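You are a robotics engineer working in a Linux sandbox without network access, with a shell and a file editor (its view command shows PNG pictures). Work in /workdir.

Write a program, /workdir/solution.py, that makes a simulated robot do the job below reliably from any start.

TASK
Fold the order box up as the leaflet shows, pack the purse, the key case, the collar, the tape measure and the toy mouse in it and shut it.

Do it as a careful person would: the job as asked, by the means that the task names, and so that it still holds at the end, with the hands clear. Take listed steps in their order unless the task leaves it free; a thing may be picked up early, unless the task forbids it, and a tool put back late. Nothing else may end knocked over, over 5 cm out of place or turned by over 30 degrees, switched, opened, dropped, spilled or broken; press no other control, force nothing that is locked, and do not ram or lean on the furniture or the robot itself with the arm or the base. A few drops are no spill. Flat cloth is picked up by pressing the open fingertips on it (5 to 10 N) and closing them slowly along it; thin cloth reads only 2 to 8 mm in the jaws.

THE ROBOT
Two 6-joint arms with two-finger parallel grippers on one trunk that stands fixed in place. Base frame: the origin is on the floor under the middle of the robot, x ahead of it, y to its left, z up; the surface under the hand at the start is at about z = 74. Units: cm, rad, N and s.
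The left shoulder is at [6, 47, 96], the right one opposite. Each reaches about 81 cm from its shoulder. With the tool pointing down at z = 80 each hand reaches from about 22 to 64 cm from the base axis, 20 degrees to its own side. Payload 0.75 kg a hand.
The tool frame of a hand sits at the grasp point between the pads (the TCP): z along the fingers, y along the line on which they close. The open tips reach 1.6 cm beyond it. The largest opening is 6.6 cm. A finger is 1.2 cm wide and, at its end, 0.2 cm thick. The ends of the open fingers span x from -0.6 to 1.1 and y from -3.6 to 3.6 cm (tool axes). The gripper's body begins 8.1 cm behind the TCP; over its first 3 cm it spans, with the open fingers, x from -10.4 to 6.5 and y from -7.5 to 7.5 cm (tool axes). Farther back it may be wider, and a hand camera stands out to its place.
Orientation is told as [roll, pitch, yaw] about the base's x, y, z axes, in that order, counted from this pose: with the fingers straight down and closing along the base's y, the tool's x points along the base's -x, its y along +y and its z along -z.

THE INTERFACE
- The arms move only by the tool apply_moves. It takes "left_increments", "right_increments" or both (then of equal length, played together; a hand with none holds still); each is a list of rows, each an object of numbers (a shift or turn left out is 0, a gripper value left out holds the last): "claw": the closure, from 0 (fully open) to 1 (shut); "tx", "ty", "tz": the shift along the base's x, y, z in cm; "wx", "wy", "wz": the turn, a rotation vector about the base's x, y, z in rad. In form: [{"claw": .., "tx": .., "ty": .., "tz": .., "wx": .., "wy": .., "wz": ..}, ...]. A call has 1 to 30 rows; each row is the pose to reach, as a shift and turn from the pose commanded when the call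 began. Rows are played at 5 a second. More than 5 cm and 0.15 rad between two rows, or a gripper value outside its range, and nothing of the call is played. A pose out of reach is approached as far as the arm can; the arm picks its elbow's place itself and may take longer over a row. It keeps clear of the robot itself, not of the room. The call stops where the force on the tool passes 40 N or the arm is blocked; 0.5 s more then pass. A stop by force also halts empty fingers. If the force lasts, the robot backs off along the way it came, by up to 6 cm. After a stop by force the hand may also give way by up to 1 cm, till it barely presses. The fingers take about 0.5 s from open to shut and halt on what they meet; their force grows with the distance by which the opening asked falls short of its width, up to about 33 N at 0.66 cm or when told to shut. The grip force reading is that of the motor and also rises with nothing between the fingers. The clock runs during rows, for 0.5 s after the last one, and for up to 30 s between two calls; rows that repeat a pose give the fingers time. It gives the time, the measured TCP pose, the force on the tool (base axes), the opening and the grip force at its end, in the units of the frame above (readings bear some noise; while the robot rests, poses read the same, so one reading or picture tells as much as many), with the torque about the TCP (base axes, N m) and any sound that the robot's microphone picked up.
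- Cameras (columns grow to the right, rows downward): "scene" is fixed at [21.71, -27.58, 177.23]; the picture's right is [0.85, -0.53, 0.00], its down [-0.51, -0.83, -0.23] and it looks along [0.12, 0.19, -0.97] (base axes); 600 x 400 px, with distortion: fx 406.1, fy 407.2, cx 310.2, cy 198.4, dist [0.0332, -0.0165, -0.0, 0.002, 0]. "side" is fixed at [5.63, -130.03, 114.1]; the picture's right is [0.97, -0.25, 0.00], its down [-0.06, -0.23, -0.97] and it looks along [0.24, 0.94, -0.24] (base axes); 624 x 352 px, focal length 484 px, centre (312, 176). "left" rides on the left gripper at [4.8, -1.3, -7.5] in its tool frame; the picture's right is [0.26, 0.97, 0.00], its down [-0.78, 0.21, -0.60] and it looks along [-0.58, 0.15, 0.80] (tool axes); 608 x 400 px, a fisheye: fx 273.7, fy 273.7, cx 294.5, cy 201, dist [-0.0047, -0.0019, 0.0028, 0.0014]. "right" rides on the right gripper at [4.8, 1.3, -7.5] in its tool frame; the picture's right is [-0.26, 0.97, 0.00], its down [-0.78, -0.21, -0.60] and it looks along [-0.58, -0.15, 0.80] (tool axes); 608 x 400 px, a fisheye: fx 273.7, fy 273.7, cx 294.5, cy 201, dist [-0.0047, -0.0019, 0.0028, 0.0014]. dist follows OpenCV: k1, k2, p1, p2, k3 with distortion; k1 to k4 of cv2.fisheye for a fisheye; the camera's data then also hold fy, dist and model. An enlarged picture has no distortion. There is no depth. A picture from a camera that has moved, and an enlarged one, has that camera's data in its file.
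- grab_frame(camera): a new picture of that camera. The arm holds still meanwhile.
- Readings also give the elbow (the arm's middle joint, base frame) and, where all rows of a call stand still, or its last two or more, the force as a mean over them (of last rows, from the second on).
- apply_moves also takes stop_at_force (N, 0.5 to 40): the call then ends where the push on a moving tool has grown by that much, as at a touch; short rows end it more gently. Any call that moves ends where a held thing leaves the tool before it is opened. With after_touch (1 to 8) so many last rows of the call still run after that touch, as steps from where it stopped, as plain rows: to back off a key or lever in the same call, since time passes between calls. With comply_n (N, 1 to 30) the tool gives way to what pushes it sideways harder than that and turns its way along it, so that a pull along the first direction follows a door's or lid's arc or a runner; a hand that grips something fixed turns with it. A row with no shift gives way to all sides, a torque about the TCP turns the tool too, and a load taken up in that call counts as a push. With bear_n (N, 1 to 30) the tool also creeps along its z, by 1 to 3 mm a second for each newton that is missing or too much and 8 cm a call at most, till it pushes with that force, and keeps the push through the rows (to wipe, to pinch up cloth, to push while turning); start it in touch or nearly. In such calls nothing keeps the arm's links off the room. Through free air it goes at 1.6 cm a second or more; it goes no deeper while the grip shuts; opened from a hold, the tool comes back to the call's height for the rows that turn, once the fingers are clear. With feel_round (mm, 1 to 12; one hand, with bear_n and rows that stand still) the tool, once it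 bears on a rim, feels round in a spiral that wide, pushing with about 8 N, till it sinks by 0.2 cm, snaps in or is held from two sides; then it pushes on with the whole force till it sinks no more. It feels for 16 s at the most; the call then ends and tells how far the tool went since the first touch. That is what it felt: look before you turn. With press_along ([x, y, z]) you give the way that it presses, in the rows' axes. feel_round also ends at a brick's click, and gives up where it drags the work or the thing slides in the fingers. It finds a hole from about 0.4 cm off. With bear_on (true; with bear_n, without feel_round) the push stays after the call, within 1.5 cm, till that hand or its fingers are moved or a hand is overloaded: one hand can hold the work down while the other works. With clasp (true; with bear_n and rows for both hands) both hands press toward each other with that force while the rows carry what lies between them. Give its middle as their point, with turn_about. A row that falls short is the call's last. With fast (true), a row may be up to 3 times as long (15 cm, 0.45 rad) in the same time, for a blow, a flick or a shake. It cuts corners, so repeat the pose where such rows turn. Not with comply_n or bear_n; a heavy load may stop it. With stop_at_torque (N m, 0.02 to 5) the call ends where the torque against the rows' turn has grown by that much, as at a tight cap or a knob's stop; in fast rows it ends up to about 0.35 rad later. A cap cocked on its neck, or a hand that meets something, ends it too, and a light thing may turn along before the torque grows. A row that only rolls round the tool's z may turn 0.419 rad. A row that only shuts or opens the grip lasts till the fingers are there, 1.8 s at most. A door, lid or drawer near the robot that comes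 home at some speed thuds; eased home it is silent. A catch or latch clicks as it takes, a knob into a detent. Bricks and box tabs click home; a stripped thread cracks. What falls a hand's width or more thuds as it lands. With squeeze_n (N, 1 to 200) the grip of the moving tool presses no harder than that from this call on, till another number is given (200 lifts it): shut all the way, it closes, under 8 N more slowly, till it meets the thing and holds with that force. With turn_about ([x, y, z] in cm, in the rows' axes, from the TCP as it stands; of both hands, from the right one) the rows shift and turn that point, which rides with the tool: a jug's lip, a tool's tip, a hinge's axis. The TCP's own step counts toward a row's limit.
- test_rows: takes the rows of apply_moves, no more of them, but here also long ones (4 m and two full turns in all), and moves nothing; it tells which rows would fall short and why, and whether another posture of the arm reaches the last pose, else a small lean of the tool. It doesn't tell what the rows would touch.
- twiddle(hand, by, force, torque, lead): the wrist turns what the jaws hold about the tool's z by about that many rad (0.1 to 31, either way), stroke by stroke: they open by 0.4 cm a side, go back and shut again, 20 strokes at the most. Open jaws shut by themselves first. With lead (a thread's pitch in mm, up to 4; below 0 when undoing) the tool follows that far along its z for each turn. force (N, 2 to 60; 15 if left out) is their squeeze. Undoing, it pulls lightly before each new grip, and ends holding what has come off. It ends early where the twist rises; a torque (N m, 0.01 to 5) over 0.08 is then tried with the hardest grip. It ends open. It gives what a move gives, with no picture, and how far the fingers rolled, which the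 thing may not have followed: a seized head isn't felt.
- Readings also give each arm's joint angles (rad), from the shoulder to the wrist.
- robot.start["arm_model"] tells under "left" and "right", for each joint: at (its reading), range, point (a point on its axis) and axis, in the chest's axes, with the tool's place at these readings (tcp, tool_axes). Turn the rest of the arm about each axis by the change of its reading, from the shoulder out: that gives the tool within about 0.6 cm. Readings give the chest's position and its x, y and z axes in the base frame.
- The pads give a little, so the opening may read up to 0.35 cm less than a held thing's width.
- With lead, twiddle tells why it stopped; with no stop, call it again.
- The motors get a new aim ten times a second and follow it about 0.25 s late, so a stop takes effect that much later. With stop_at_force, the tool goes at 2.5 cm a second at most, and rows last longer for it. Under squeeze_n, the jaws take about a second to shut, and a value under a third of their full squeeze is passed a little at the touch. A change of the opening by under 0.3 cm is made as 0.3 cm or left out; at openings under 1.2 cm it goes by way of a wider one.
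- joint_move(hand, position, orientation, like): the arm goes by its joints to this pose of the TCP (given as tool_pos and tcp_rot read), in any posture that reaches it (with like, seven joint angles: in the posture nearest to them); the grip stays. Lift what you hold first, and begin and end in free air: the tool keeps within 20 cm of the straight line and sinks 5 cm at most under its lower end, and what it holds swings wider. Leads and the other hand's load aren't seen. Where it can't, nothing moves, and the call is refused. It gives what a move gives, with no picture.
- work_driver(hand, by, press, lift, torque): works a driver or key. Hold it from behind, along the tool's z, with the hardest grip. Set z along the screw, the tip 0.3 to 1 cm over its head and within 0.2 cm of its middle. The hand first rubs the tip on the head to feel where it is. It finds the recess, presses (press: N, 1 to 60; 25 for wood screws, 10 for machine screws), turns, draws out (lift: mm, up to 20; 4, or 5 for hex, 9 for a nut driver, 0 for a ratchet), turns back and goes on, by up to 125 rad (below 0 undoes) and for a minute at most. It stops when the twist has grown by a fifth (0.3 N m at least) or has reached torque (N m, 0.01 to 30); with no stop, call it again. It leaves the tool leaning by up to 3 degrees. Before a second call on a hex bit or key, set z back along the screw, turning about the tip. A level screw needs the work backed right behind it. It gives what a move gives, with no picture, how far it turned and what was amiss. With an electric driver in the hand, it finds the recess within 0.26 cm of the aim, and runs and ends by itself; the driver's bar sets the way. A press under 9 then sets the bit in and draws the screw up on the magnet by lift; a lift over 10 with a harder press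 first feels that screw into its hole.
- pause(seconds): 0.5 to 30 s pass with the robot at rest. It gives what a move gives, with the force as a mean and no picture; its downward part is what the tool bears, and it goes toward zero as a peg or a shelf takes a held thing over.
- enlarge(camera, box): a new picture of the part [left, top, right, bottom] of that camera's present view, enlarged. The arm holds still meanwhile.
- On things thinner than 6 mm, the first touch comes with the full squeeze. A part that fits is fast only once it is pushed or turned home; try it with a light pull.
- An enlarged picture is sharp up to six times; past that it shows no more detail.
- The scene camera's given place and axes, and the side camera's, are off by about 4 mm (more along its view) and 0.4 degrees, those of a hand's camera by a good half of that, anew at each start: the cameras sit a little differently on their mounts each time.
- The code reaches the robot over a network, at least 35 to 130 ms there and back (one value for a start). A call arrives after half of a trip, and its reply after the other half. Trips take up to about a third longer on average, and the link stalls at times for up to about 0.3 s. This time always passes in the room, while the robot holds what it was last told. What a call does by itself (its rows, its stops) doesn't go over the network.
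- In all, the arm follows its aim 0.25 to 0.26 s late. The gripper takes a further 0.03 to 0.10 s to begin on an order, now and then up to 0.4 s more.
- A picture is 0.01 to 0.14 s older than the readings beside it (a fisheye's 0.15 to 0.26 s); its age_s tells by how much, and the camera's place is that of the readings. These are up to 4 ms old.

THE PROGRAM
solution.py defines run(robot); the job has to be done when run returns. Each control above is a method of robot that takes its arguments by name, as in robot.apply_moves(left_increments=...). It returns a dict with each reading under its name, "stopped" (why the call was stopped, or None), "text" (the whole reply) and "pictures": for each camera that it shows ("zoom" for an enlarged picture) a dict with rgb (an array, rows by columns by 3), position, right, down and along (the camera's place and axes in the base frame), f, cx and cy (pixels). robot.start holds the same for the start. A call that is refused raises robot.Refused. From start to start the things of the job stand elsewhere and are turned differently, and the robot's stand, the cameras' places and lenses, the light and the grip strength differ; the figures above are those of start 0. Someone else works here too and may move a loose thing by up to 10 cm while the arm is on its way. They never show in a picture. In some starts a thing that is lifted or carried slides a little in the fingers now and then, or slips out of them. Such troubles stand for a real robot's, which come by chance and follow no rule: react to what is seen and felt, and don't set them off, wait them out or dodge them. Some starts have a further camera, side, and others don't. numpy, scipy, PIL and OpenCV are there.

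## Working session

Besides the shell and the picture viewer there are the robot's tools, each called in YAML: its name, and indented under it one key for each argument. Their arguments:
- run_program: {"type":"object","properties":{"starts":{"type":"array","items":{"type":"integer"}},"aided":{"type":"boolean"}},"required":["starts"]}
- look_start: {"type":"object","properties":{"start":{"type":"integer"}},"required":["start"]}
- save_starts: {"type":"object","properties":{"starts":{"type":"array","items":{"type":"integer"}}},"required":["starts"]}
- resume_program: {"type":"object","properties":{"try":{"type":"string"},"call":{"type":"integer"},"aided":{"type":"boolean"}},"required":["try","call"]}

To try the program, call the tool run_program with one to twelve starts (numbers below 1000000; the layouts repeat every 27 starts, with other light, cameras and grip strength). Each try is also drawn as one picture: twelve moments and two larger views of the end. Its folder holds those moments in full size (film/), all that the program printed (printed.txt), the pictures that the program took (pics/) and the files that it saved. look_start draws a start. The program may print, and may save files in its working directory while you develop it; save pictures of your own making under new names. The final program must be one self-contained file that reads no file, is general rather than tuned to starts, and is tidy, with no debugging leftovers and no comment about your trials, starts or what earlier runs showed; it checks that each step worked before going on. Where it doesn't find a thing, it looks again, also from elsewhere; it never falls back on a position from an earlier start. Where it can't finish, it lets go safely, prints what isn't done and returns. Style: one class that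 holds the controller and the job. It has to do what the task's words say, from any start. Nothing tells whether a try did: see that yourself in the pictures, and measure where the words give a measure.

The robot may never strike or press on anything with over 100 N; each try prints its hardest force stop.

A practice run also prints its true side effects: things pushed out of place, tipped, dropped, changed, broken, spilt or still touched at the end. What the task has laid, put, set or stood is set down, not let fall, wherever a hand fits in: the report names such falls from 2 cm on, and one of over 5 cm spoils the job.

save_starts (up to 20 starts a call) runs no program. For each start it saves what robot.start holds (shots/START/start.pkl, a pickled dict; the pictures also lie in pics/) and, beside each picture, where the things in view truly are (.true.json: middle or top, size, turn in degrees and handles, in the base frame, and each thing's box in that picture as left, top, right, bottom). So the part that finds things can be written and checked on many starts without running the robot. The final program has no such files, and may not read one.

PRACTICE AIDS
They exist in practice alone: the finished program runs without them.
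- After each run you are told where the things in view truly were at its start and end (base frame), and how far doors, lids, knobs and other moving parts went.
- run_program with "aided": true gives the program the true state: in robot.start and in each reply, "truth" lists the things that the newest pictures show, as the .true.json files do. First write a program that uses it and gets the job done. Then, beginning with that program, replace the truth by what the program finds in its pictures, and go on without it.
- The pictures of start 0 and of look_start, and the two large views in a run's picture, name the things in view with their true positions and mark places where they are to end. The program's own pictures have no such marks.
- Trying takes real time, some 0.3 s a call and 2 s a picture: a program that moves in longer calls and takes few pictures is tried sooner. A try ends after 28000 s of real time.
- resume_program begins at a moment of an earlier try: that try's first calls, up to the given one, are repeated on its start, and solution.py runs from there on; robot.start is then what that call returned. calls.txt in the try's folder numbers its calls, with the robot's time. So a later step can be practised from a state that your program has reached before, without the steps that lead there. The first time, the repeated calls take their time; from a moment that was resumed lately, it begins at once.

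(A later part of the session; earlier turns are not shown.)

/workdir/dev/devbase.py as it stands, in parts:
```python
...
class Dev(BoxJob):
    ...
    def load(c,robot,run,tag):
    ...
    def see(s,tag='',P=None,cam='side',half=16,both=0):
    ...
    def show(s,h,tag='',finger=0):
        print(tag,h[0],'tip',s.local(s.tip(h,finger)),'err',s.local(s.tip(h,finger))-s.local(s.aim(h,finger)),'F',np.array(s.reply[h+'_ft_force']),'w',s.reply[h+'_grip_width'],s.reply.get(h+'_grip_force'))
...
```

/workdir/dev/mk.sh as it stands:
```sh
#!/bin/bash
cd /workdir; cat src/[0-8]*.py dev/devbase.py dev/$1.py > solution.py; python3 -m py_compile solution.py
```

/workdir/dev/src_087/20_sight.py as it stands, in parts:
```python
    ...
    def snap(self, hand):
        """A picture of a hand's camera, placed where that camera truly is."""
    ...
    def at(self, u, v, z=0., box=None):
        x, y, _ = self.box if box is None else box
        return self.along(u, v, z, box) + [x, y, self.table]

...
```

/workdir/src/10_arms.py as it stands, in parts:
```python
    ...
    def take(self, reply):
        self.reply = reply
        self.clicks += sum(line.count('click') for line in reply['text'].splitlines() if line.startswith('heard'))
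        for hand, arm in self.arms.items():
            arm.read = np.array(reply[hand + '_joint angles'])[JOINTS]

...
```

```bash
cd /workdir; ls runs/087_start5/film runs/088_start5/pics; sed -n 518,550p runs/087_start5/calls.txt | cut -c1-200; echo; cat runs/088_start5/calls.txt | tail -42 | cut -c1-160; cat dev/mont.py
```

```text
runs/087_start5/film:
00_0s.png
01_44s.png
02_103s.png
03_169s.png
04_277s.png
05_437s.png
06_693s.png
07_864s.png
08_1071s.png
09_1200s.png
10_1421s.png
11_1423s.png

runs/088_start5/pics:
576_zoom.json
576_zoom.png
577_zoom.json
577_zoom.png
578_zoom.json
578_zoom.png
586_zoom.json
586_zoom.png
588_zoom.json
588_zoom.png
590_zoom.json
590_zoom.png
594_zoom.json
594_zoom.png
597_zoom.json
597_zoom.png
599_zoom.json
599_zoom.png
601_zoom.json
601_zoom.png
603_zoom.json
603_zoom.png
605_zoom.json
605_zoom.png
607_zoom.json
607_zoom.png
608_zoom.json
608_zoom.png
611_zoom.json
611_zoom.png
612_zoom.json
612_zoom.png
617_left.json
617_left.png
618_zoom.json
618_zoom.png
619_zoom.json
619_zoom.png
518 1125.4 s enlarge
519 1125.5 s enlarge
520 1126.0 s enlarge
521 1130.6 s apply_moves
522 1131.8 s apply_moves
523 1133.3 s apply_moves
524 1136.3 s apply_moves
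525 1137.9 s apply_moves
526 1143.2 s apply_moves
527 1145.8 s apply_moves
528 1148.2 s apply_moves
529 1150.1 s apply_moves
530 1153.8 s apply_moves
531 1155.2 s apply_moves
532 1157.5 s apply_moves
533 1158.9 s apply_moves
534 1160.3 s apply_moves
535 1162.2 s apply_moves
536 1164.1 s apply_moves
537 1166.6 s apply_moves
538 1169.6 s apply_moves
539 1170.5 s apply_moves
540 1181.1 s pause
541 1183.6 s apply_moves
542 1186.4 s apply_moves
543 1190.8 s apply_moves
544 1194.8 s apply_moves
545 1194.9 s grab_frame
546 1199.2 s apply_moves
547 1199.2 s enlarge
548 1200.0 s grab_frame
549 1200.2 s enlarge
550 1200.3 s grab_frame

520 1126.0 s enlarge
521 1126.1 s enlarge
522 1126.2 s enlarge
523 1130.6 s apply_moves
524 1132.0 s apply_moves
525 1133.6 s apply_moves
526 1136.6 s apply_moves
527 1138.2 s apply_moves
528 1143.5 s apply_moves
529 1143.6 s enlarge
530 1146.2 s apply_moves
531 1146.2 s enlarge
532 1148.7 s apply_moves
533 1148.7 s enlarge
534 1150.8 s apply_moves
535 1154.3 s apply_moves
536 1155.7 s apply_moves
537 1155.7 s enlarge
538 1158.0 s apply_moves
539 1159.4 s apply_moves
540 1159.5 s enlarge
541 1160.9 s apply_moves
542 1161.0 s enlarge
543 1162.9 s apply_moves
544 1163.0 s enlarge
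545 1165.0 s apply_moves
546 1165.1 s enlarge
547 1167.5 s apply_moves
548 1167.5 s enlarge
549 1170.6 s apply_moves
550 1170.7 s enlarge
551 1170.7 s enlarge
552 1181.3 s pause
553 1183.7 s apply_moves
554 1183.8 s enlarge
555 1183.9 s enlarge
556 1186.5 s apply_moves
557 1190.9 s apply_moves
558 1194.9 s apply_moves
559 1195.0 s grab_frame
560 1195.1 s enlarge
561 1195.2 s enlarge
#!/usr/bin/env python3
# mont.py run [cols] [scale] [selection...]  -> dev/v.png
import sys,glob,cv2,numpy as np,os
run=sorted(glob.glob(f'/workdir/runs/*{sys.argv[1]}_*'))[-1] if not os.path.isdir(sys.argv[1]) else sys.argv[1]
cols=int(sys.argv[2]); sc=float(sys.argv[3])
fs=[f for f in sorted(glob.glob(run+'/pics/*.png'),key=lambda f:int(os.path.basename(f).split('_')[0])) if not os.path.basename(f).startswith('000')]
sel=sys.argv[4:]
if sel:
    out=[]
    for s in sel:
        if ':' in s:
            a=[int(x) if x else None for x in s.split(':')]; out+=fs[slice(*a)]
        elif s.lstrip('-').isdigit(): out.append(fs[int(s)])
        else: out+=sorted(glob.glob(run+'/'+s))
    fs=out
W,H=int(610*sc),int(400*sc); ims=[]
for f in fs:
    im=cv2.imread(f); k=min(W/im.shape[1],H/im.shape[0]); im=cv2.resize(im,None,fx=k,fy=k,interpolation=cv2.INTER_AREA)
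    t=np.zeros((H,W,3),np.uint8); t[:im.shape[0],:im.shape[1]]=im[:H,:W]
    cv2.putText(t,os.path.basename(f)[:-4],(3,14),0,0.45,(0,0,255),1); ims.append(t)
while len(ims)%cols: ims.append(np.zeros((H,W,3),np.uint8))
cv2.imwrite('/workdir/dev/v.png',np.vstack([np.hstack(ims[i:i+cols]) for i in range(0,len(ims),cols)]))
print(run,len(fs))
```

```bash
cd /workdir; python3 dev/mont.py runs/088_start5 3 0.85 2:11; cat > dev/x8.py <<'E'
def run(robot):
    j=Dev.load(robot,'087_start5','pack'); j.take(robot.start); j.verbose=1; j.only=('lid','back wall')
    j.see('now',j.at(0,0,6),half=11,both=1); j.show('left'); j.show('right')
    j.snap('left'); j.snap('right')
E
dev/mk.sh x8
```

```text
runs/088_start5 9
```

View /workdir/dev/v.png

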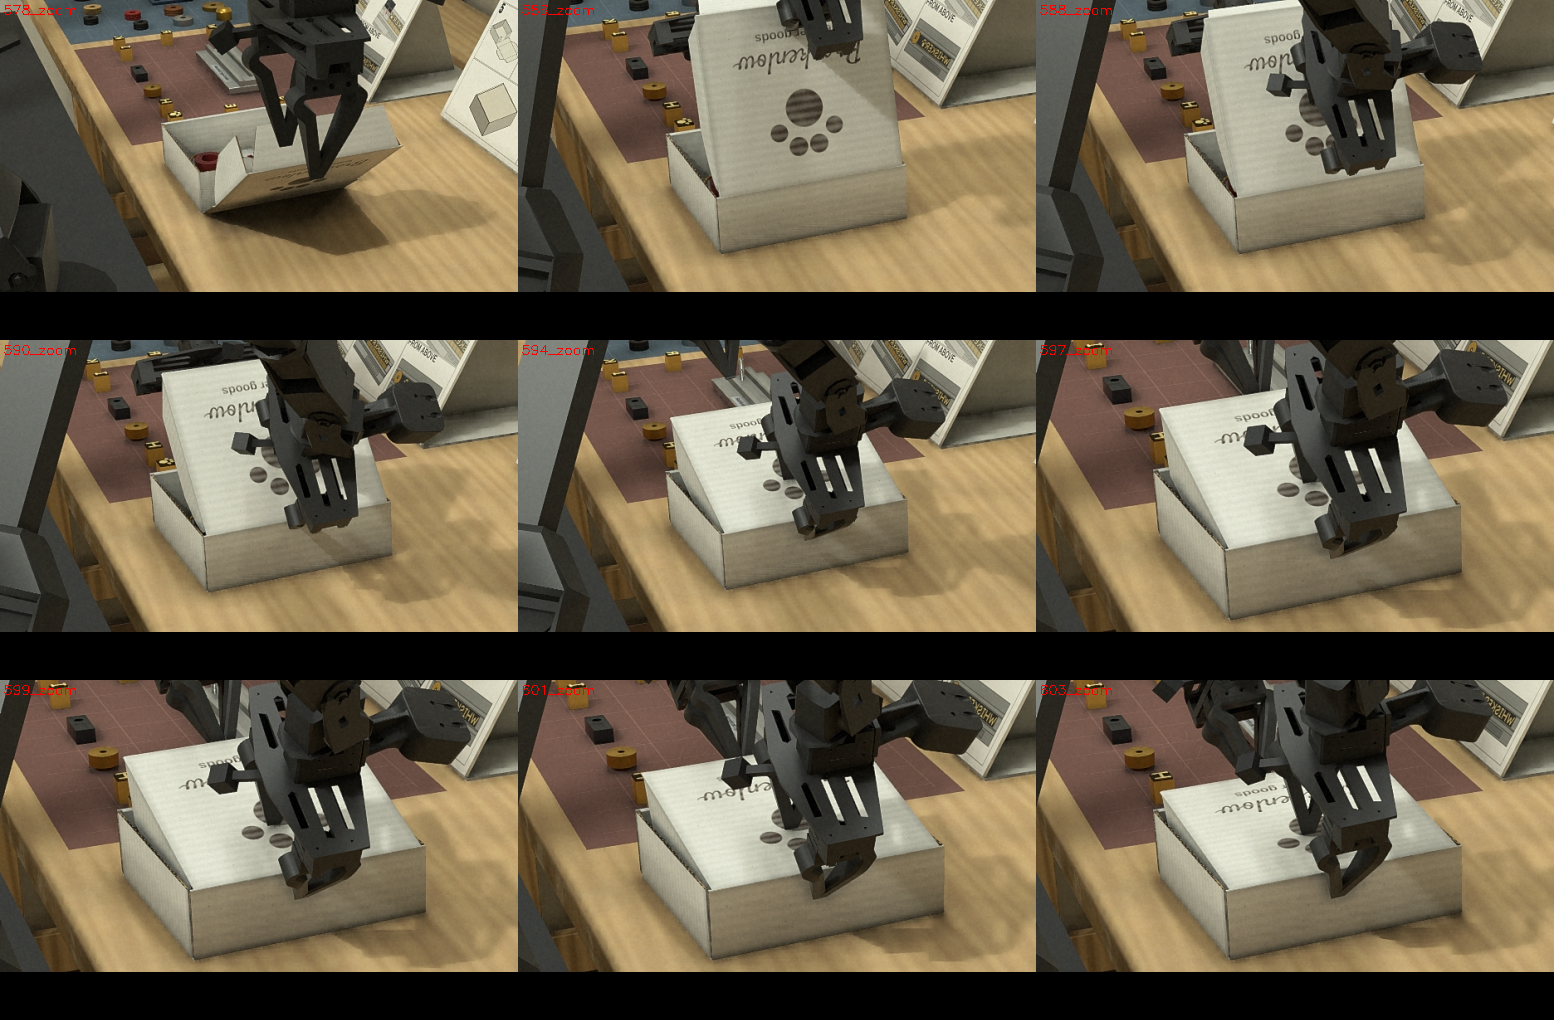

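resume_program:
  try: "087_start5"
  call: 534
  aided: true

```text
start 5: the program ran to its end; ended at 1161 s after 4 calls; force stops 0; side effects: order box lid is still touched; order box flap is still touched; picture: runs/089_start5/film.png
truly, at the start (base frame, cm): order box middle [41.1, -21.2, 74.1], turned -159.0 degrees; purse middle [60.4, 11.0, 74.9], turned 95.0 degrees; order box inside top [41.1, -21.3, 74.2], turned -159.0 degrees; key case middle [41.7, 9.3, 74.9], turned -105.0 degrees; collar middle [49.9, 8.3, 74.8], turned 105.0 degrees; tape measure middle [31.2, 8.1, 74.8], turned -33.0 degrees; toy mouse middle [54.0, 0.8, 74.9], turned 112.0 degrees; brass paw type middle [33.8, 25.0, 75.1], turned -90.0 degrees; brass e type middle [41.8, 25.0, 75.1], turned -90.0 degrees; brass h type middle [33.8, 30.5, 75.1], turned -90.0 degrees; brass s type middle [49.8, 25.0, 75.1], turned -90.0 degrees; thumb nut middle [33.8, 39.0, 74.8], turned -90.0 degrees; order box right side middle [30.1, -25.5, 74.1], turned to -0.0 degrees (shut 90.0, open 0.0); order box front wall middle [37.0, -10.8, 74.1], turned to -0.0 degrees (shut 90.0, open 0.0); order box wall top middle [36.0, -8.1, 74.1], turned to -0.0 degrees (shut 90.0, open 0.0); order box right front ear middle [26.1, -15.1, 74.1], turned to -0.0 degrees (shut 90.0, open 0.0)
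truly, at the end (base frame, cm): order box middle [39.2, 6.7, 74.1], turned -177.0 degrees; order box inside top [39.2, 6.5, 74.2], turned -177.0 degrees; collar middle [34.3, 9.7, 75.0], turned 135.0 degrees; tape measure middle [43.3, 10.0, 75.0], turned -20.0 degrees; toy mouse middle [38.8, 6.9, 75.1], turned 94.0 degrees; order box lid flap middle [38.8, 12.9, 86.4], turned to 94.5 degrees (shut 90.0, open 0.0); order box wall top middle [38.7, 14.9, 79.5], turned to 87.8 degrees (shut 90.0, open 0.0); order box lid middle [39.3, 5.0, 84.0], turned to 56.3 degrees (shut 90.0, open 0.0); order box back wall middle [39.7, -1.8, 76.8], turned to 90.4 degrees (shut 90.0, open 0.0); order box inner wall middle [38.7, 14.6, 76.9], turned to 91.4 degrees (shut 90.0, open 0.0); order box front wall middle [38.6, 15.1, 76.8], turned to 89.5 degrees (shut 90.0, open 0.0); order box right back ear middle [33.4, -1.9, 76.8], turned to 89.9 degrees (shut 90.0, open 0.0); order box right front ear middle [32.5, 14.5, 76.8], turned to 89.6 degrees (shut 90.0, open 0.0); order box left lid wing middle [47.6, 7.0, 82.4], turned to 97.8 degrees (shut 90.0, open 0.0); order box right lid wing middle [30.6, 6.0, 82.4], turned to 93.9 degrees (shut 90.0, open 0.0); order box left side middle [48.3, 7.2, 76.8], turned to 89.6 degrees (shut 90.0, open 0.0)
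truly, parts that move: order box right side turns from 90 (shut) to 0 (open) degrees: -0 at the start, -0 to 89.9 on the way, 89.9 at the end; order box front wall turns from 90 (shut) to 0 (open) degrees: -0 at the start, -0 to 90.5 on the way, 89.5 at the end; order box wall top turns from 90 (shut) to 0 (open) degrees: -0 at the start, -0 to 87.9 on the way, 87.8 at the end; order box right front ear turns from 90 (shut) to 0 (open) degrees: -0 at the start, -0 to 89.6 on the way, 89.6 at the end; order box lid flap turns from 90 (shut) to 0 (open) degrees: 73.6 at the start, 73.1 to 94.5 on the way, 94.5 at the end; order box inner wall turns from 90 (shut) to 0 (open) degrees: 91.4 at the start, 91.4 to 91.4 on the way, 91.4 at the end; order box left front ear turns from 90 (shut) to 0 (open) degrees: 89.6 at the start, 89.6 to 90.9 on the way, 89.6 at the end; order box left side turns from 90 (shut) to 0 (open) degrees: 89.9 at the start, 89.6 to 89.9 on the way, 89.6 at the end
now [39.2, 6.7, 74.1] 3 0 LF94 L56 BW90 RLW102? LLW98? A91
 l tip [0.02 7.3  8.79] err [ 11.88 -32.92 -18.21] F [-6.5  8.7  1. ] w 0.0 25.8
 r tip [ 0.63 -5.59  7.29] err [ 14.33  52.17 -19.71] F [ -4.9 -10.2  13.6] w 6.61 0.6
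```

```bash
cd /workdir; python3 dev/mont.py runs/089_start5 2 1.3
```

```text
runs/089_start5 4
```

View /workdir/dev/v.png

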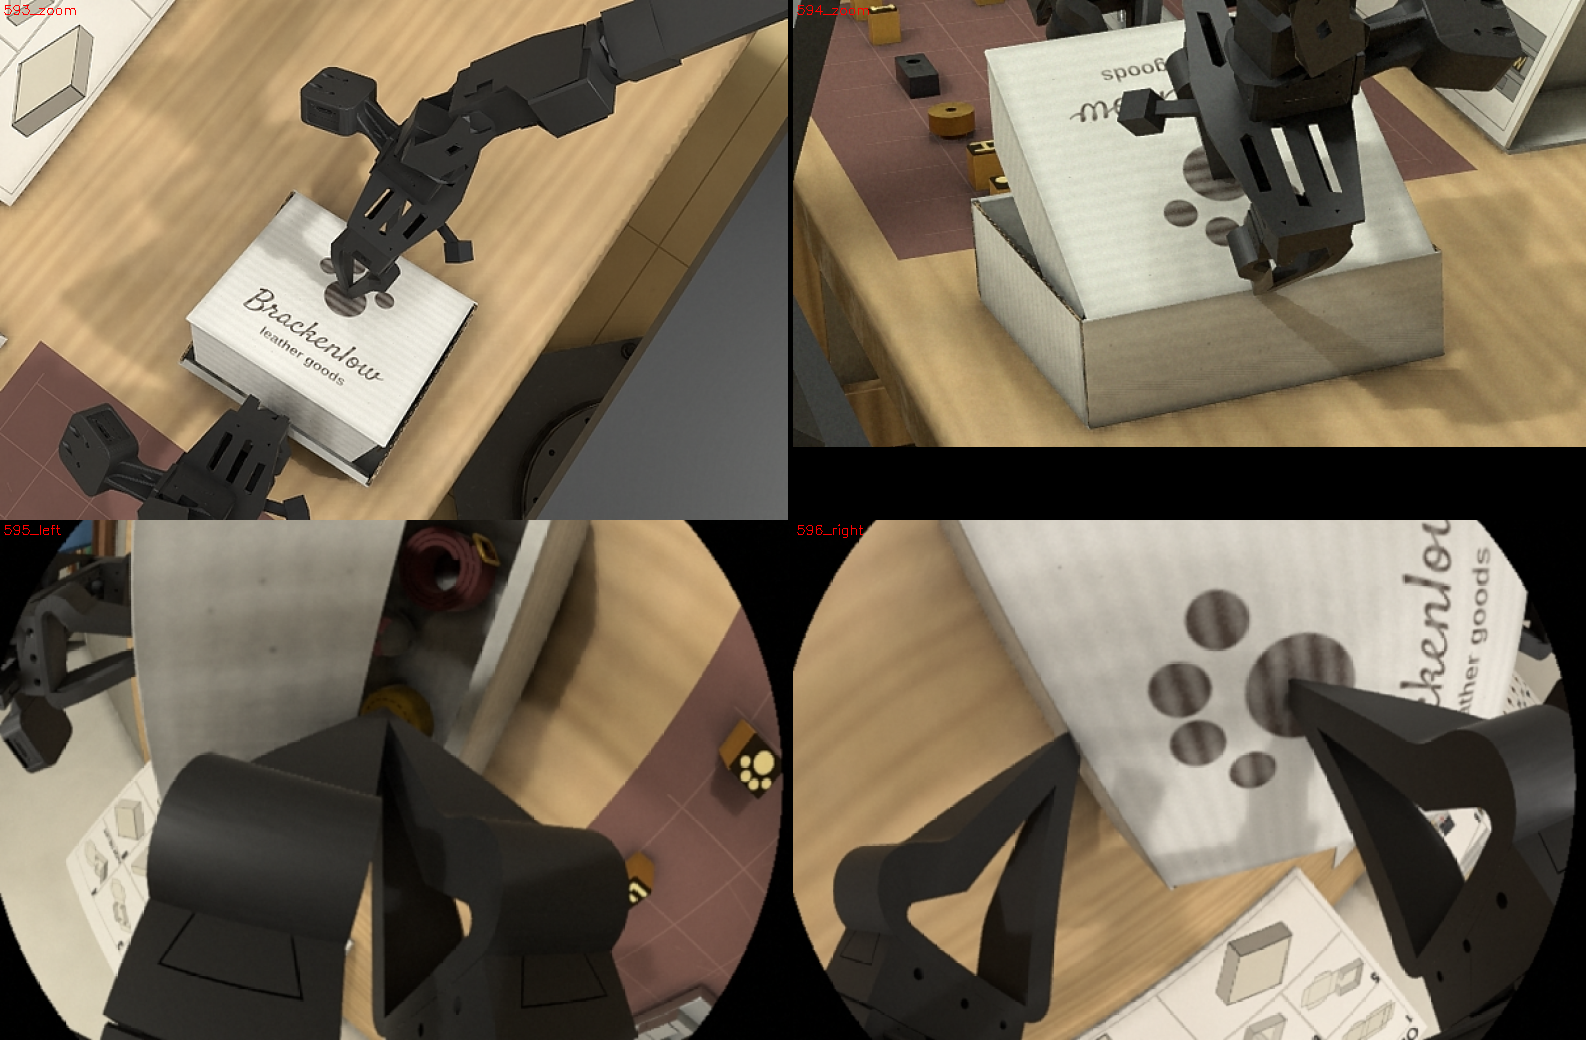

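```bash
cd /workdir; for s in 5 22 4 8 19 25 13 26 20; do echo "# $s"; awk '/^==/{st=$2} /^look/{ match($0,/err \[[^]]*\]/); last[st]=substr($0,RSTART,RLENGTH); if(!(st in first)){first[st]=last[st]; ord[n++]=st}} END{for(i=1;i<n;i++) printf "%s %s->%s; ", substr(ord[i],1,7), substr(first[ord[i]],5), substr(last[ord[i]],5); print ""}' runs/087_start$s/log.txt | tr -s ' '; done
```

```text
# 5
clear_r [-0.85 0.52]->[-0.85 0.52]; start_c [-0.83 0.56]->[-0.73 0.55]; raise_s [-0.78 0.56]->[-0.82 0.52]; turn_ea [-0.86 0.5 ]->[-0.77 0.5 ]; lock_fr [-0.94 0.58]->[-0.94 0.58]; ready_l [-0.49 0.54]->[-0.79 1. ]; raise_b [-0.44 1.02]->[-0.73 0.94]; pack [-0.76 0.98]->[-0.76 1.08]; close [-0.38 1.28]->[-0.53 1.93]; 
# 22
clear_r [-1.04 0.5 ]->[-1.04 0.5 ]; start_c [-0.98 0.48]->[-1.04 0.54]; raise_s [-1.04 0.57]->[-0.99 0.58]; turn_ea [-1.07 0.58]->[-1.19 0.56]; lock_fr [-1.04 0.66]->[-1.04 0.66]; ready_l [-1.14 0.51]->[-1.17 0.84]; raise_b [-1.15 0.85]->[-1.14 0.85]; pack [-1.16 0.82]->[-1.13 0.9 ]; close [-1.11 0.91]->[-1. -8.57]; 
# 4
clear_r [-0.63 -0.06]->[-0.63 -0.06]; start_c [-0.64 -0.11]->[-0.64 -0.05]; raise_s [-0.75 -0.01]->[-0.71 -0.05]; turn_ea [-0.62 -0.06]->[-0.64 -0.05]; lock_fr [-0.7 0.03]->[-0.7 0.03]; ready_l [-0.74 -0.05]->[-0.58 0.23]; raise_b [-0.7 0.25]->[-0.78 0.23]; pack [-0.62 -0.09]->[-0.8 -0.09]; close [-0.7 -0.46]->[-0.43 0.64]; 
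# 8
clear_r [-0.2 -0.05]->[-0.2 -0.05]; start_c [-0.16 -0.04]->[-0.16 -0.04]; raise_s [-0.12 -0.06]->[-0.14 -0.05]; turn_ea [-0.15 -0.04]->[-0.14 -0.02]; lock_fr [-0.18 -0.08]->[-0.18 -0.08]; ready_l [-0.12 -0.05]->[-0.26 0.15]; raise_b [-0.32 0.36]->[-0.25 0.25]; pack [-0.14 0.42]->[-0.23 0.38]; close [-0.19 -0.19]->[-0.19 -0.2 ]; 
# 19
clear_r [ 0.26 -0.02]->[ 0.26 -0.02]; start_c [ 0.25 -0.03]->[ 0.21 -0. ]; raise_s [ 0.13 -0.03]->[ 0.12 -0.01]; turn_ea [ 0.19 -0.02]->[ 0.26 -0.07]; lock_fr [0.08 0.04]->[0.08 0.04]; ready_l [-0.02 -0.03]->[0.12 0.27]; raise_b [0.11 0.29]->[0.39 0.27]; pack [0.38 0.29]->[0.42 0.21]; close [ 0.1 -0.58]->[0.35 7.86]; 
# 25
clear_r [ 0.16 -0.64]->[ 0.16 -0.64]; start_c [ 0.12 -0.6 ]->[ 0.08 -0.66]; raise_s [ 0.05 -0.67]->[-0.11 -0.58]; turn_ea [-0.07 -0.57]->[-0.09 -0.59]; lock_fr [ 0.07 -0.61]->[ 0.07 -0.61]; ready_l [ 0.19 -0.6 ]->[ 0.26 -0.18]; raise_b [ 0.26 -0.15]->[ 0.28 -0.17]; pack [ 0.15 -0.18]->[ 0.01 -0.22]; close [ 0.36 -0.22]->[ 0.27 -0.15]; 
# 13
clear_r [-0.16 -0.18]->[-0.16 -0.18]; start_c [-0.15 -0.21]->[-0.19 -0.15]; raise_s [-0.19 -0.18]->[-0.21 -0.21]; turn_ea [-0.16 -0.2 ]->[-0.11 -0.16]; lock_fr [-0.26 -0.15]->[-0.26 -0.15]; ready_l [-0.15 -0.18]->[-0.3 0.01]; raise_b [-0.29 0.03]->[-0.24 -0.02]; pack [-0.26 0.02]->[-0.34 0.04]; close [-0.25 -0.13]->[-0.24 -0.02]; 
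# 26
clear_r [-0.25 -0.63]->[-0.25 -0.63]; start_c [-0.2 -0.67]->[-0.18 -0.68]; raise_s [-0.24 -0.67]->[-0.17 -0.69]; turn_ea [-0.19 -0.68]->[-0.24 -0.62]; lock_fr [-0.24 -0.63]->[-0.24 -0.63]; ready_l [-0.19 -0.69]->[-0.3 -0.4]; raise_b [-0.33 -0.25]->[-0.21 -0.45]; pack [-0.27 -0.46]->[-0.31 -0.43]; close [-0.3 -0.24]->[-0.34 -0.28]; 
# 20
clear_r [-1.04 0.06]->[-1.04 0.06]; start_c [-1.05 0.01]->[-1.01 0.01]; raise_s [-1.05 0.04]->[-1.07 0.03]; turn_ea [-1.01 0.02]->[-1.02 0.02]; lock_fr [-1.09 0.08]->[-1.09 0.08]; ready_l [-1.22 0.04]->[-1.32 0.29]; raise_b [-1.3 0.25]->[-1.3 0.33]; pack [-1.25 0.15]->[-1.3 0.26]; close [-1.16 -0.48]->[-1.16 -0.48]; 
```

```bash
cd /workdir; (time python3 dev/e26.py 081,087 "[(0,-1,30),(0,.4,30),(3,.4,30),(3,-1,30)]" c) 2>&1 | tail -30; python3 dev/e26.py 081,087 "[(0,-1,30),(0,.25,30),(0,.4,30)]" b | tail -30
```

```text
far wall 27 bias [-1.37 -1.37 -1.89 -1.81] sd [2.69 2.69 1.8  1.81] max [8.6 8.6 7.7 7.7] fail max [4 4 1 1] ok min [2 2 1 1]
far wing 37 bias [ 0.66  0.66 -0.02  0.12] sd [2.11 2.11 1.45 1.43] max [6.8 6.8 4.1 4.1] fail max [5 5 4 4] ok min [8 8 6 6]
flap 26 bias [0.97 0.97 0.93 0.93] sd [2.54 2.54 1.31 1.31] max [5.4 5.4 4.5 4.5] fail max [6 6 5 5] ok min [ 8  8 10 10]
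inner wall 28 bias [-2.21 -2.21 -0.71 -0.81] sd [3.29 3.29 2.12 2.17] max [9.8 9.8 4.9 4.9] fail max [3 3 3 3] ok min [2 2 6 6]
near wall 23 bias [-1.48 -1.48 -1.4  -1.13] sd [1.72 1.72 1.42 1.53] max [5.7 5.7 5.7 4.5] fail max [0 0 0 0] ok min [ 9  9 10  9]
near wing 32 bias [-0.22 -0.25  0.07  0.13] sd [1.74 1.7  1.34 1.45] max [4.8 4.8 4.8 4.8] fail max [2 2 2 2] ok min [8 8 8 8]
('far wall', 8.7, [2, 2, 1, 1], 'runs/087_start1/jd_11.pkl')

real	1m18.969s
user	2m21.862s
sys	0m2.943s
big 73 bias [0.41 0.35 0.35] sd [3.87 3.73 3.73] max [12.6 12.6 12.6] fail max [12 10 10] ok min [18 18 18]
ear 116 bias [-1.63 -0.35 -0.34] sd [16.09  8.44  8.44] max [148.5  88.3  88.3] fail max [-1 -1 -1] ok min [-60   0   0]
('ear', 88.3, [0, 0, 0], 'runs/081_start11/jd_13.pkl')
('big', 66.3, [74, 74, 74], 'runs/081_start16/jd_17.pkl')
('big', 61.4, [74, 74, 74], 'runs/081_start4/jd_20.pkl')
('big', 67.1, [60, 60, 60], 'runs/087_start22/jd_20.pkl')
('big', 0.1, [10, 10, 10], 'runs/087_start6/jd_22.pkl')
('big', -0.0, [8, 8, 8], 'runs/087_start6/jd_23.pkl')
('big', -0.0, [12, 8, 8], 'runs/087_start6/jd_27.pkl')
('big', -0.0, [8, 8, 8], 'runs/087_start6/jd_28.pkl')
('big', -0.0, [10, 10, 10], 'runs/087_start6/jd_30.pkl')
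```

```bash
cd /workdir; cut -c1-170 runs/087_start1/log.txt | grep -v SAVED | head -120; cat dev/e23.py
```

```text
== prepare
look 5 t6 [ 41.36 -12.91  -7.64] err [0. 0.] 0.4 q304/348
look 21 t36 [ 42.61 -13.71  -8.16] err [ 1.25 -0.81] -0.2 q348/348
== clear_room
  see purse [0.12 0.  ] 0.92
  see tape measure [0. 0.] 0.92
  see key case [0. 0.] 0.85
  pick key case left lean 0 w 3.0 clash 0.0 shift [ 0.   -0.12] 0 score 0.86 steep
  width 2.92
  put key case [48. 20.] lean 0 clash 0.0 lift 3.0
  see key case [0.   0.12] 0.82
  see toy mouse [-0.12 -0.12] 0.86
  pick toy mouse left lean 16 w 2.6 clash 0.0 shift [0.   0.25] 6 score 0.83 steep
  width 2.61
  put toy mouse [55. 20.] lean 16 clash 0.0 lift 3.0
  see toy mouse [-0.12 -0.12] 0.82
  see collar [-0.12  0.  ] 0.86
  pick collar left lean 0 w 4.0 clash 0.0 shift [ 0.   -0.25] 0 score 0.9 steep
  width 3.94
  put collar [34. 20.] lean 0 clash 0.0 lift 3.0
  see collar [0.   0.38] 0.84
look 83 t139 [ 42.32 -13.8   -8.47] err [ 0.97 -0.89] -0.5 q347/347
== start_creases
look 90 t157 [ 40.19 -14.87   1.38] err [ 0.93 -0.87] -0.6 q341/341
look 97 t174 [ 38.02 -15.21   5.01] err [ 0.96 -0.9 ] 0.0 q334/334
look 104 t190 [ 37.18 -15.33   6.31] err [ 0.93 -0.83] -0.7 q339/339
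  crack 10 [-0.77  2.4  25.3   6.12  5.23  5.69  5.73  5.26  5.11  4.99  4.95] g 0.1 F 10.0
look 124 t223 [ 37.14 -18.41   7.7 ] err [ 0.88 -0.91] -0.3 q309/309 IW1?/6
JUDGE 1 inner wall est [0] true [1.3]
look 131 t239 [ 37.03 -16.03   6.99] err [ 0.98 -0.82] -0.0 q333/333
  crack 13 [-0.68  1.2  25.81  6.12  5.81  6.16  6.2   5.66  5.5   5.46  5.03] g 0.1 F 13.0
look 155 t285 [ 36.61 -19.78   8.43] err [ 0.96 -0.87] -0.6 q302/302 IW11?/12
JUDGE 2 inner wall est [2] true [10.9]
look 162 t302 [ 36.94 -16.14   7.2 ] err [ 0.98 -0.83] -0.8 q336/336
  crack 8 [-0.67  2.1  25.46  6.16  5.26  5.62  5.62  5.23  5.11  5.11  5.03] g 0.0 F 11.0
look 183 t335 [ 36.69 -18.99   8.69] err [ 0.93 -0.88] -0.3 q301/301 IW17?/16
JUDGE 3 inner wall est [7] true [16.8]
look 190 t355 [ 44.73 -14.17   0.73] err [ 0.97 -0.97] -0.3 q342/347
look 197 t371 [ 45.3  -13.11  -0.4 ] err [ 0.94 -0.91] -0.4 q342/349
  crack 10 [-0.37  1.5  31.    6.2   6.16  6.59  6.59  6.04  5.93  5.89  5.58] g 7.7 F 32.0
look 220 t415 [ 45.03 -13.5   -0.04] err [ 0.98 -0.89] -0.0 q340/347 NW16?/16
JUDGE 4 near wall est [10] true [15.7]
  crack 10 [-0.05  2.1  31.    5.66  5.5   6.04  6.04  5.03  4.76  4.6   4.56] g 6.0 F 31.0
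look 241 t457 [ 44.73 -13.49   0.68] err [ 0.97 -0.88] -0.3 q342/347 NWg13/12
JUDGE 5 near wing est [8] true [12.8]
look 248 t474 [ 40.91 -13.16   1.25] err [ 0.96 -0.85] -0.8 q341/347
  crack 10 [-0.52  2.4  25.52  6.2   5.26  5.73  5.73  5.23  5.11  5.07  5.03] g 0.0 F 10.0
look 268 t506 [ 37.81 -13.59   1.67] err [ 0.95 -0.88] -0.3 q339/345 FW0?/0
JUDGE 6 far wall est [0] true [0.1]
look 275 t523 [ 40.86 -13.31   1.06] err [ 1.  -0.9] -0.9 q343/347
  crack 13 [-0.56  2.4  24.72  6.28  5.5   6.01  5.97  5.26  5.11  5.07  5.03] g 0.0 F 14.0
look 297 t556 [ 37.68 -13.68   1.9 ] err [ 0.92 -0.87] -0.1 q341/343
JUDGE 7 far wall est [0] true [0.1]
look 304 t573 [ 41.18 -13.08   1.34] err [ 1.03 -0.87] -0.7 q343/347
  crack 8 [-0.47  0.3  24.46  6.2   5.38  5.81  5.89  5.26  5.15  5.11  5.07] g 0.1 F 14.0
look 331 t617 [ 38.24 -13.62   1.61] err [ 0.99 -0.92] -0.4 q329/334
JUDGE 8 far wall est [0] true [0.2]
look 338 t634 [ 41.28 -13.22   1.41] err [ 1.03 -0.92] -0.6 q343/347
  crack 10 [-0.58  2.4  24.96  6.2   5.5   5.93  6.01  5.26  5.03  4.99  4.95] g 0.1 F 15.0
look 360 t667 [ 37.55 -13.78   2.7 ] err [ 0.99 -0.88] -0.3 q338/341
JUDGE 9 far wall est [0] true [0.1]
look 367 t684 [ 41.22 -13.21   2.74] err [ 0.96 -0.91] -0.3 q345/349
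look 374 t701 [ 41.1  -12.96   1.93] err [ 0.94 -0.86] -0.1 q342/346
  crack 13 [-0.55  0.6  22.58  6.24  6.16  6.51  6.47  6.16  5.46  5.42  5.11] g 0.0 F 14.0
look 402 t747 [ 37.44 -13.4    1.84] err [ 0.98 -0.9 ] -0.2 q330/333
JUDGE 10 far wall est [0] true [0.2]
look 409 t764 [ 41.09 -13.41   1.92] err [ 1.03 -0.91] -0.1 q344/349
  crack 8 [-0.5   0.6  25.09  6.24  5.93  6.36  6.32  5.93  5.89  5.73  5.03] g 0.1 F 13.0
look 437 t812 [ 37.24 -13.91   1.54] err [ 0.98 -0.9 ] -0.5 q323/325 FW9?/8
JUDGE 11 far wall est [2] true [8.7]
look 444 t829 [ 41.04 -13.32   1.34] err [ 0.98 -0.91] -0.7 q346/348
  crack 10 [-0.51  0.3  22.    6.28  6.04  6.4   6.36  5.97  5.5   5.23  5.15] g 1.6 F 11.0
look 473 t877 [ 37.56 -13.72   0.86] err [ 1.01 -0.82] -0.1 q323/325 FW20?/11
JUDGE 12 far wall est [9] true [19.6]
look 480 t894 [ 41.   -13.18   0.92] err [ 1.04 -0.87] -0.1 q342/348
  crack 10 [-0.34  2.1  28.58  5.85  4.45  4.8   4.8   4.45  4.41  4.37  4.37] g 0.1 F 8.0
look 501 t929 [ 38.73 -12.72  -5.12] err [ 0.97 -0.91] -0.1 q288/321 FWg0?/11
JUDGE 13 far wing est [0] true [0.3]
look 508 t946 [ 39.4  -13.24  -5.27] err [ 1.05 -0.94] -0.3 q307/312
look 515 t962 [ 39.17 -12.93  -4.91] err [ 1.01 -0.92] -0.9 q313/317
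  crack 13 [-0.38  2.4  31.    5.73  4.56  4.88  4.99  4.45  4.21  4.21  4.13] g 0.1 F 11.0
look 535 t996 [ 37.44 -12.51 -10.9 ] err [ 0.98 -0.9 ] -0.9 q308/338
JUDGE 14 far wing est [0] true [0.2]
look 542 t1014 [ 37.88 -13.14 -11.08] err [ 1.02 -0.83] -0.1 q327/331
look 549 t1032 [ 37.74 -12.99 -10.87] err [ 0.98 -0.88] -0.9 q324/331
look 556 t1050 [ 37.82 -12.87 -10.84] err [ 0.96 -0.87] -0.8 q326/332
look 563 t1067 [ 37.68 -12.85 -10.69] err [ 1.03 -0.85] -0.7 q328/332
look 570 t1085 [ 38.38 -12.74 -10.99] err [ 1.02 -0.83] -1.0 q333/338
Trying again, as the box does not slide to its place.
look 572 t1085 [ 38.39 -12.74 -10.98] err [ 1.03 -0.83] -1.0 q309/337
JUDGE 15 far wing est [0] true [None]
look 579 t1103 [ 37.73 -12.98 -10.4 ] err [ 0.97 -0.87] -0.4 q323/332
look 586 t1121 [ 38.29 -12.62 -10.82] err [ 1.03 -0.92] -0.8 q327/334
look 593 t1138 [ 37.5  -13.06 -10.2 ] err [ 0.94 -0.86] -0.2 q328/333
look 600 t1156 [ 37.98 -13.13 -10.35] err [ 1.02 -0.83] -0.3 q325/332
look 607 t1174 [ 37.93 -12.92 -10.22] err [ 0.98 -0.91] -0.2 q331/336
Trying again, as the box does not slide to its place.
look 609 t1174 [ 37.94 -12.91 -10.21] err [ 0.98 -0.91] -0.2 q304/333
JUDGE 16 far wing est [0] true [None]
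look 616 t1192 [ 37.94 -12.95 -10.22] err [ 0.99 -0.85] -0.2 q330/334
look 623 t1209 [ 37.87 -12.79 -10.07] err [ 1.01 -0.88] -0.1 q330/335
look 630 t1226 [ 38.19 -13.25  -9.99] err [ 1.03 -0.85] -1.0 q330/334
look 637 t1244 [ 38.03 -12.97  -9.82] err [ 0.98 -0.87] -0.8 q329/333
look 644 t1262 [ 37.99 -12.89  -9.74] err [ 1.03 -0.88] -0.7 q330/336
Trying again, as the box does not slide to its place.
look 646 t1262 [ 38.   -12.89  -9.74] err [ 1.04 -0.88] -0.7 q305/335
JUDGE 17 far wing est [0] true [None]
look 653 t1280 [ 38.05 -12.98  -9.8 ] err [ 0.99 -0.87] -0.8 q329/335
look 660 t1297 [ 38.   -12.87  -9.71] err [ 0.94 -0.87] -0.7 q332/336
look 667 t1315 [ 38.1  -13.    -9.78] err [ 0.94 -0.89] -0.8 q332/337
look 674 t1332 [ 38.1  -13.01  -9.78] err [ 0.94 -0.9 ] -0.8 q330/336
look 681 t1350 [ 38.13 -13.05  -9.73] err [ 0.98 -0.84] -0.7 q330/335
Trying again, as the box does not slide to its place.
look 683 t1350 [ 38.14 -13.04  -9.73] err [ 0.98 -0.83] -0.7 q303/332
JUDGE 18 far wing est [0] true [None]
look 690 t1368 [ 38.07 -12.95  -9.63] err [ 1.01 -0.84] -0.6 q329/336
look 697 t1385 [ 38.1  -12.99  -9.62] err [ 0.94 -0.89] -0.6 q331/336
look 704 t1403 [ 38.06 -12.91  -9.55] err [ 1.  -0.9] -0.5 q330/335
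look 711 t1420 [ 38.1  -12.91  -9.57] err [ 0.94 -0.9 ] -0.6 q332/337
look 718 t1438 [ 37.98 -12.94  -9.3 ] err [ 1.02 -0.83] -0.3 q330/334
exec(open('/workdir/dev/lib.py').read())
for run in sorted(os.path.basename(r) for r in glob.glob(f'runs/{sys.argv[1]}_*')):
    j=state(run,'prepare'); z=[float(l.split('[')[1].split()[0]) for l in open(f'runs/{run}/log.txt') if l.startswith('  crack')]
    e=j.arms['right'].error
    print(run,'z',z[:1],z[-1:],'play',np.degrees(e[6:12]),'sag',np.degrees(e[12:18]),'L sag',np.degrees(j.arms['left'].error[12:18]))
```

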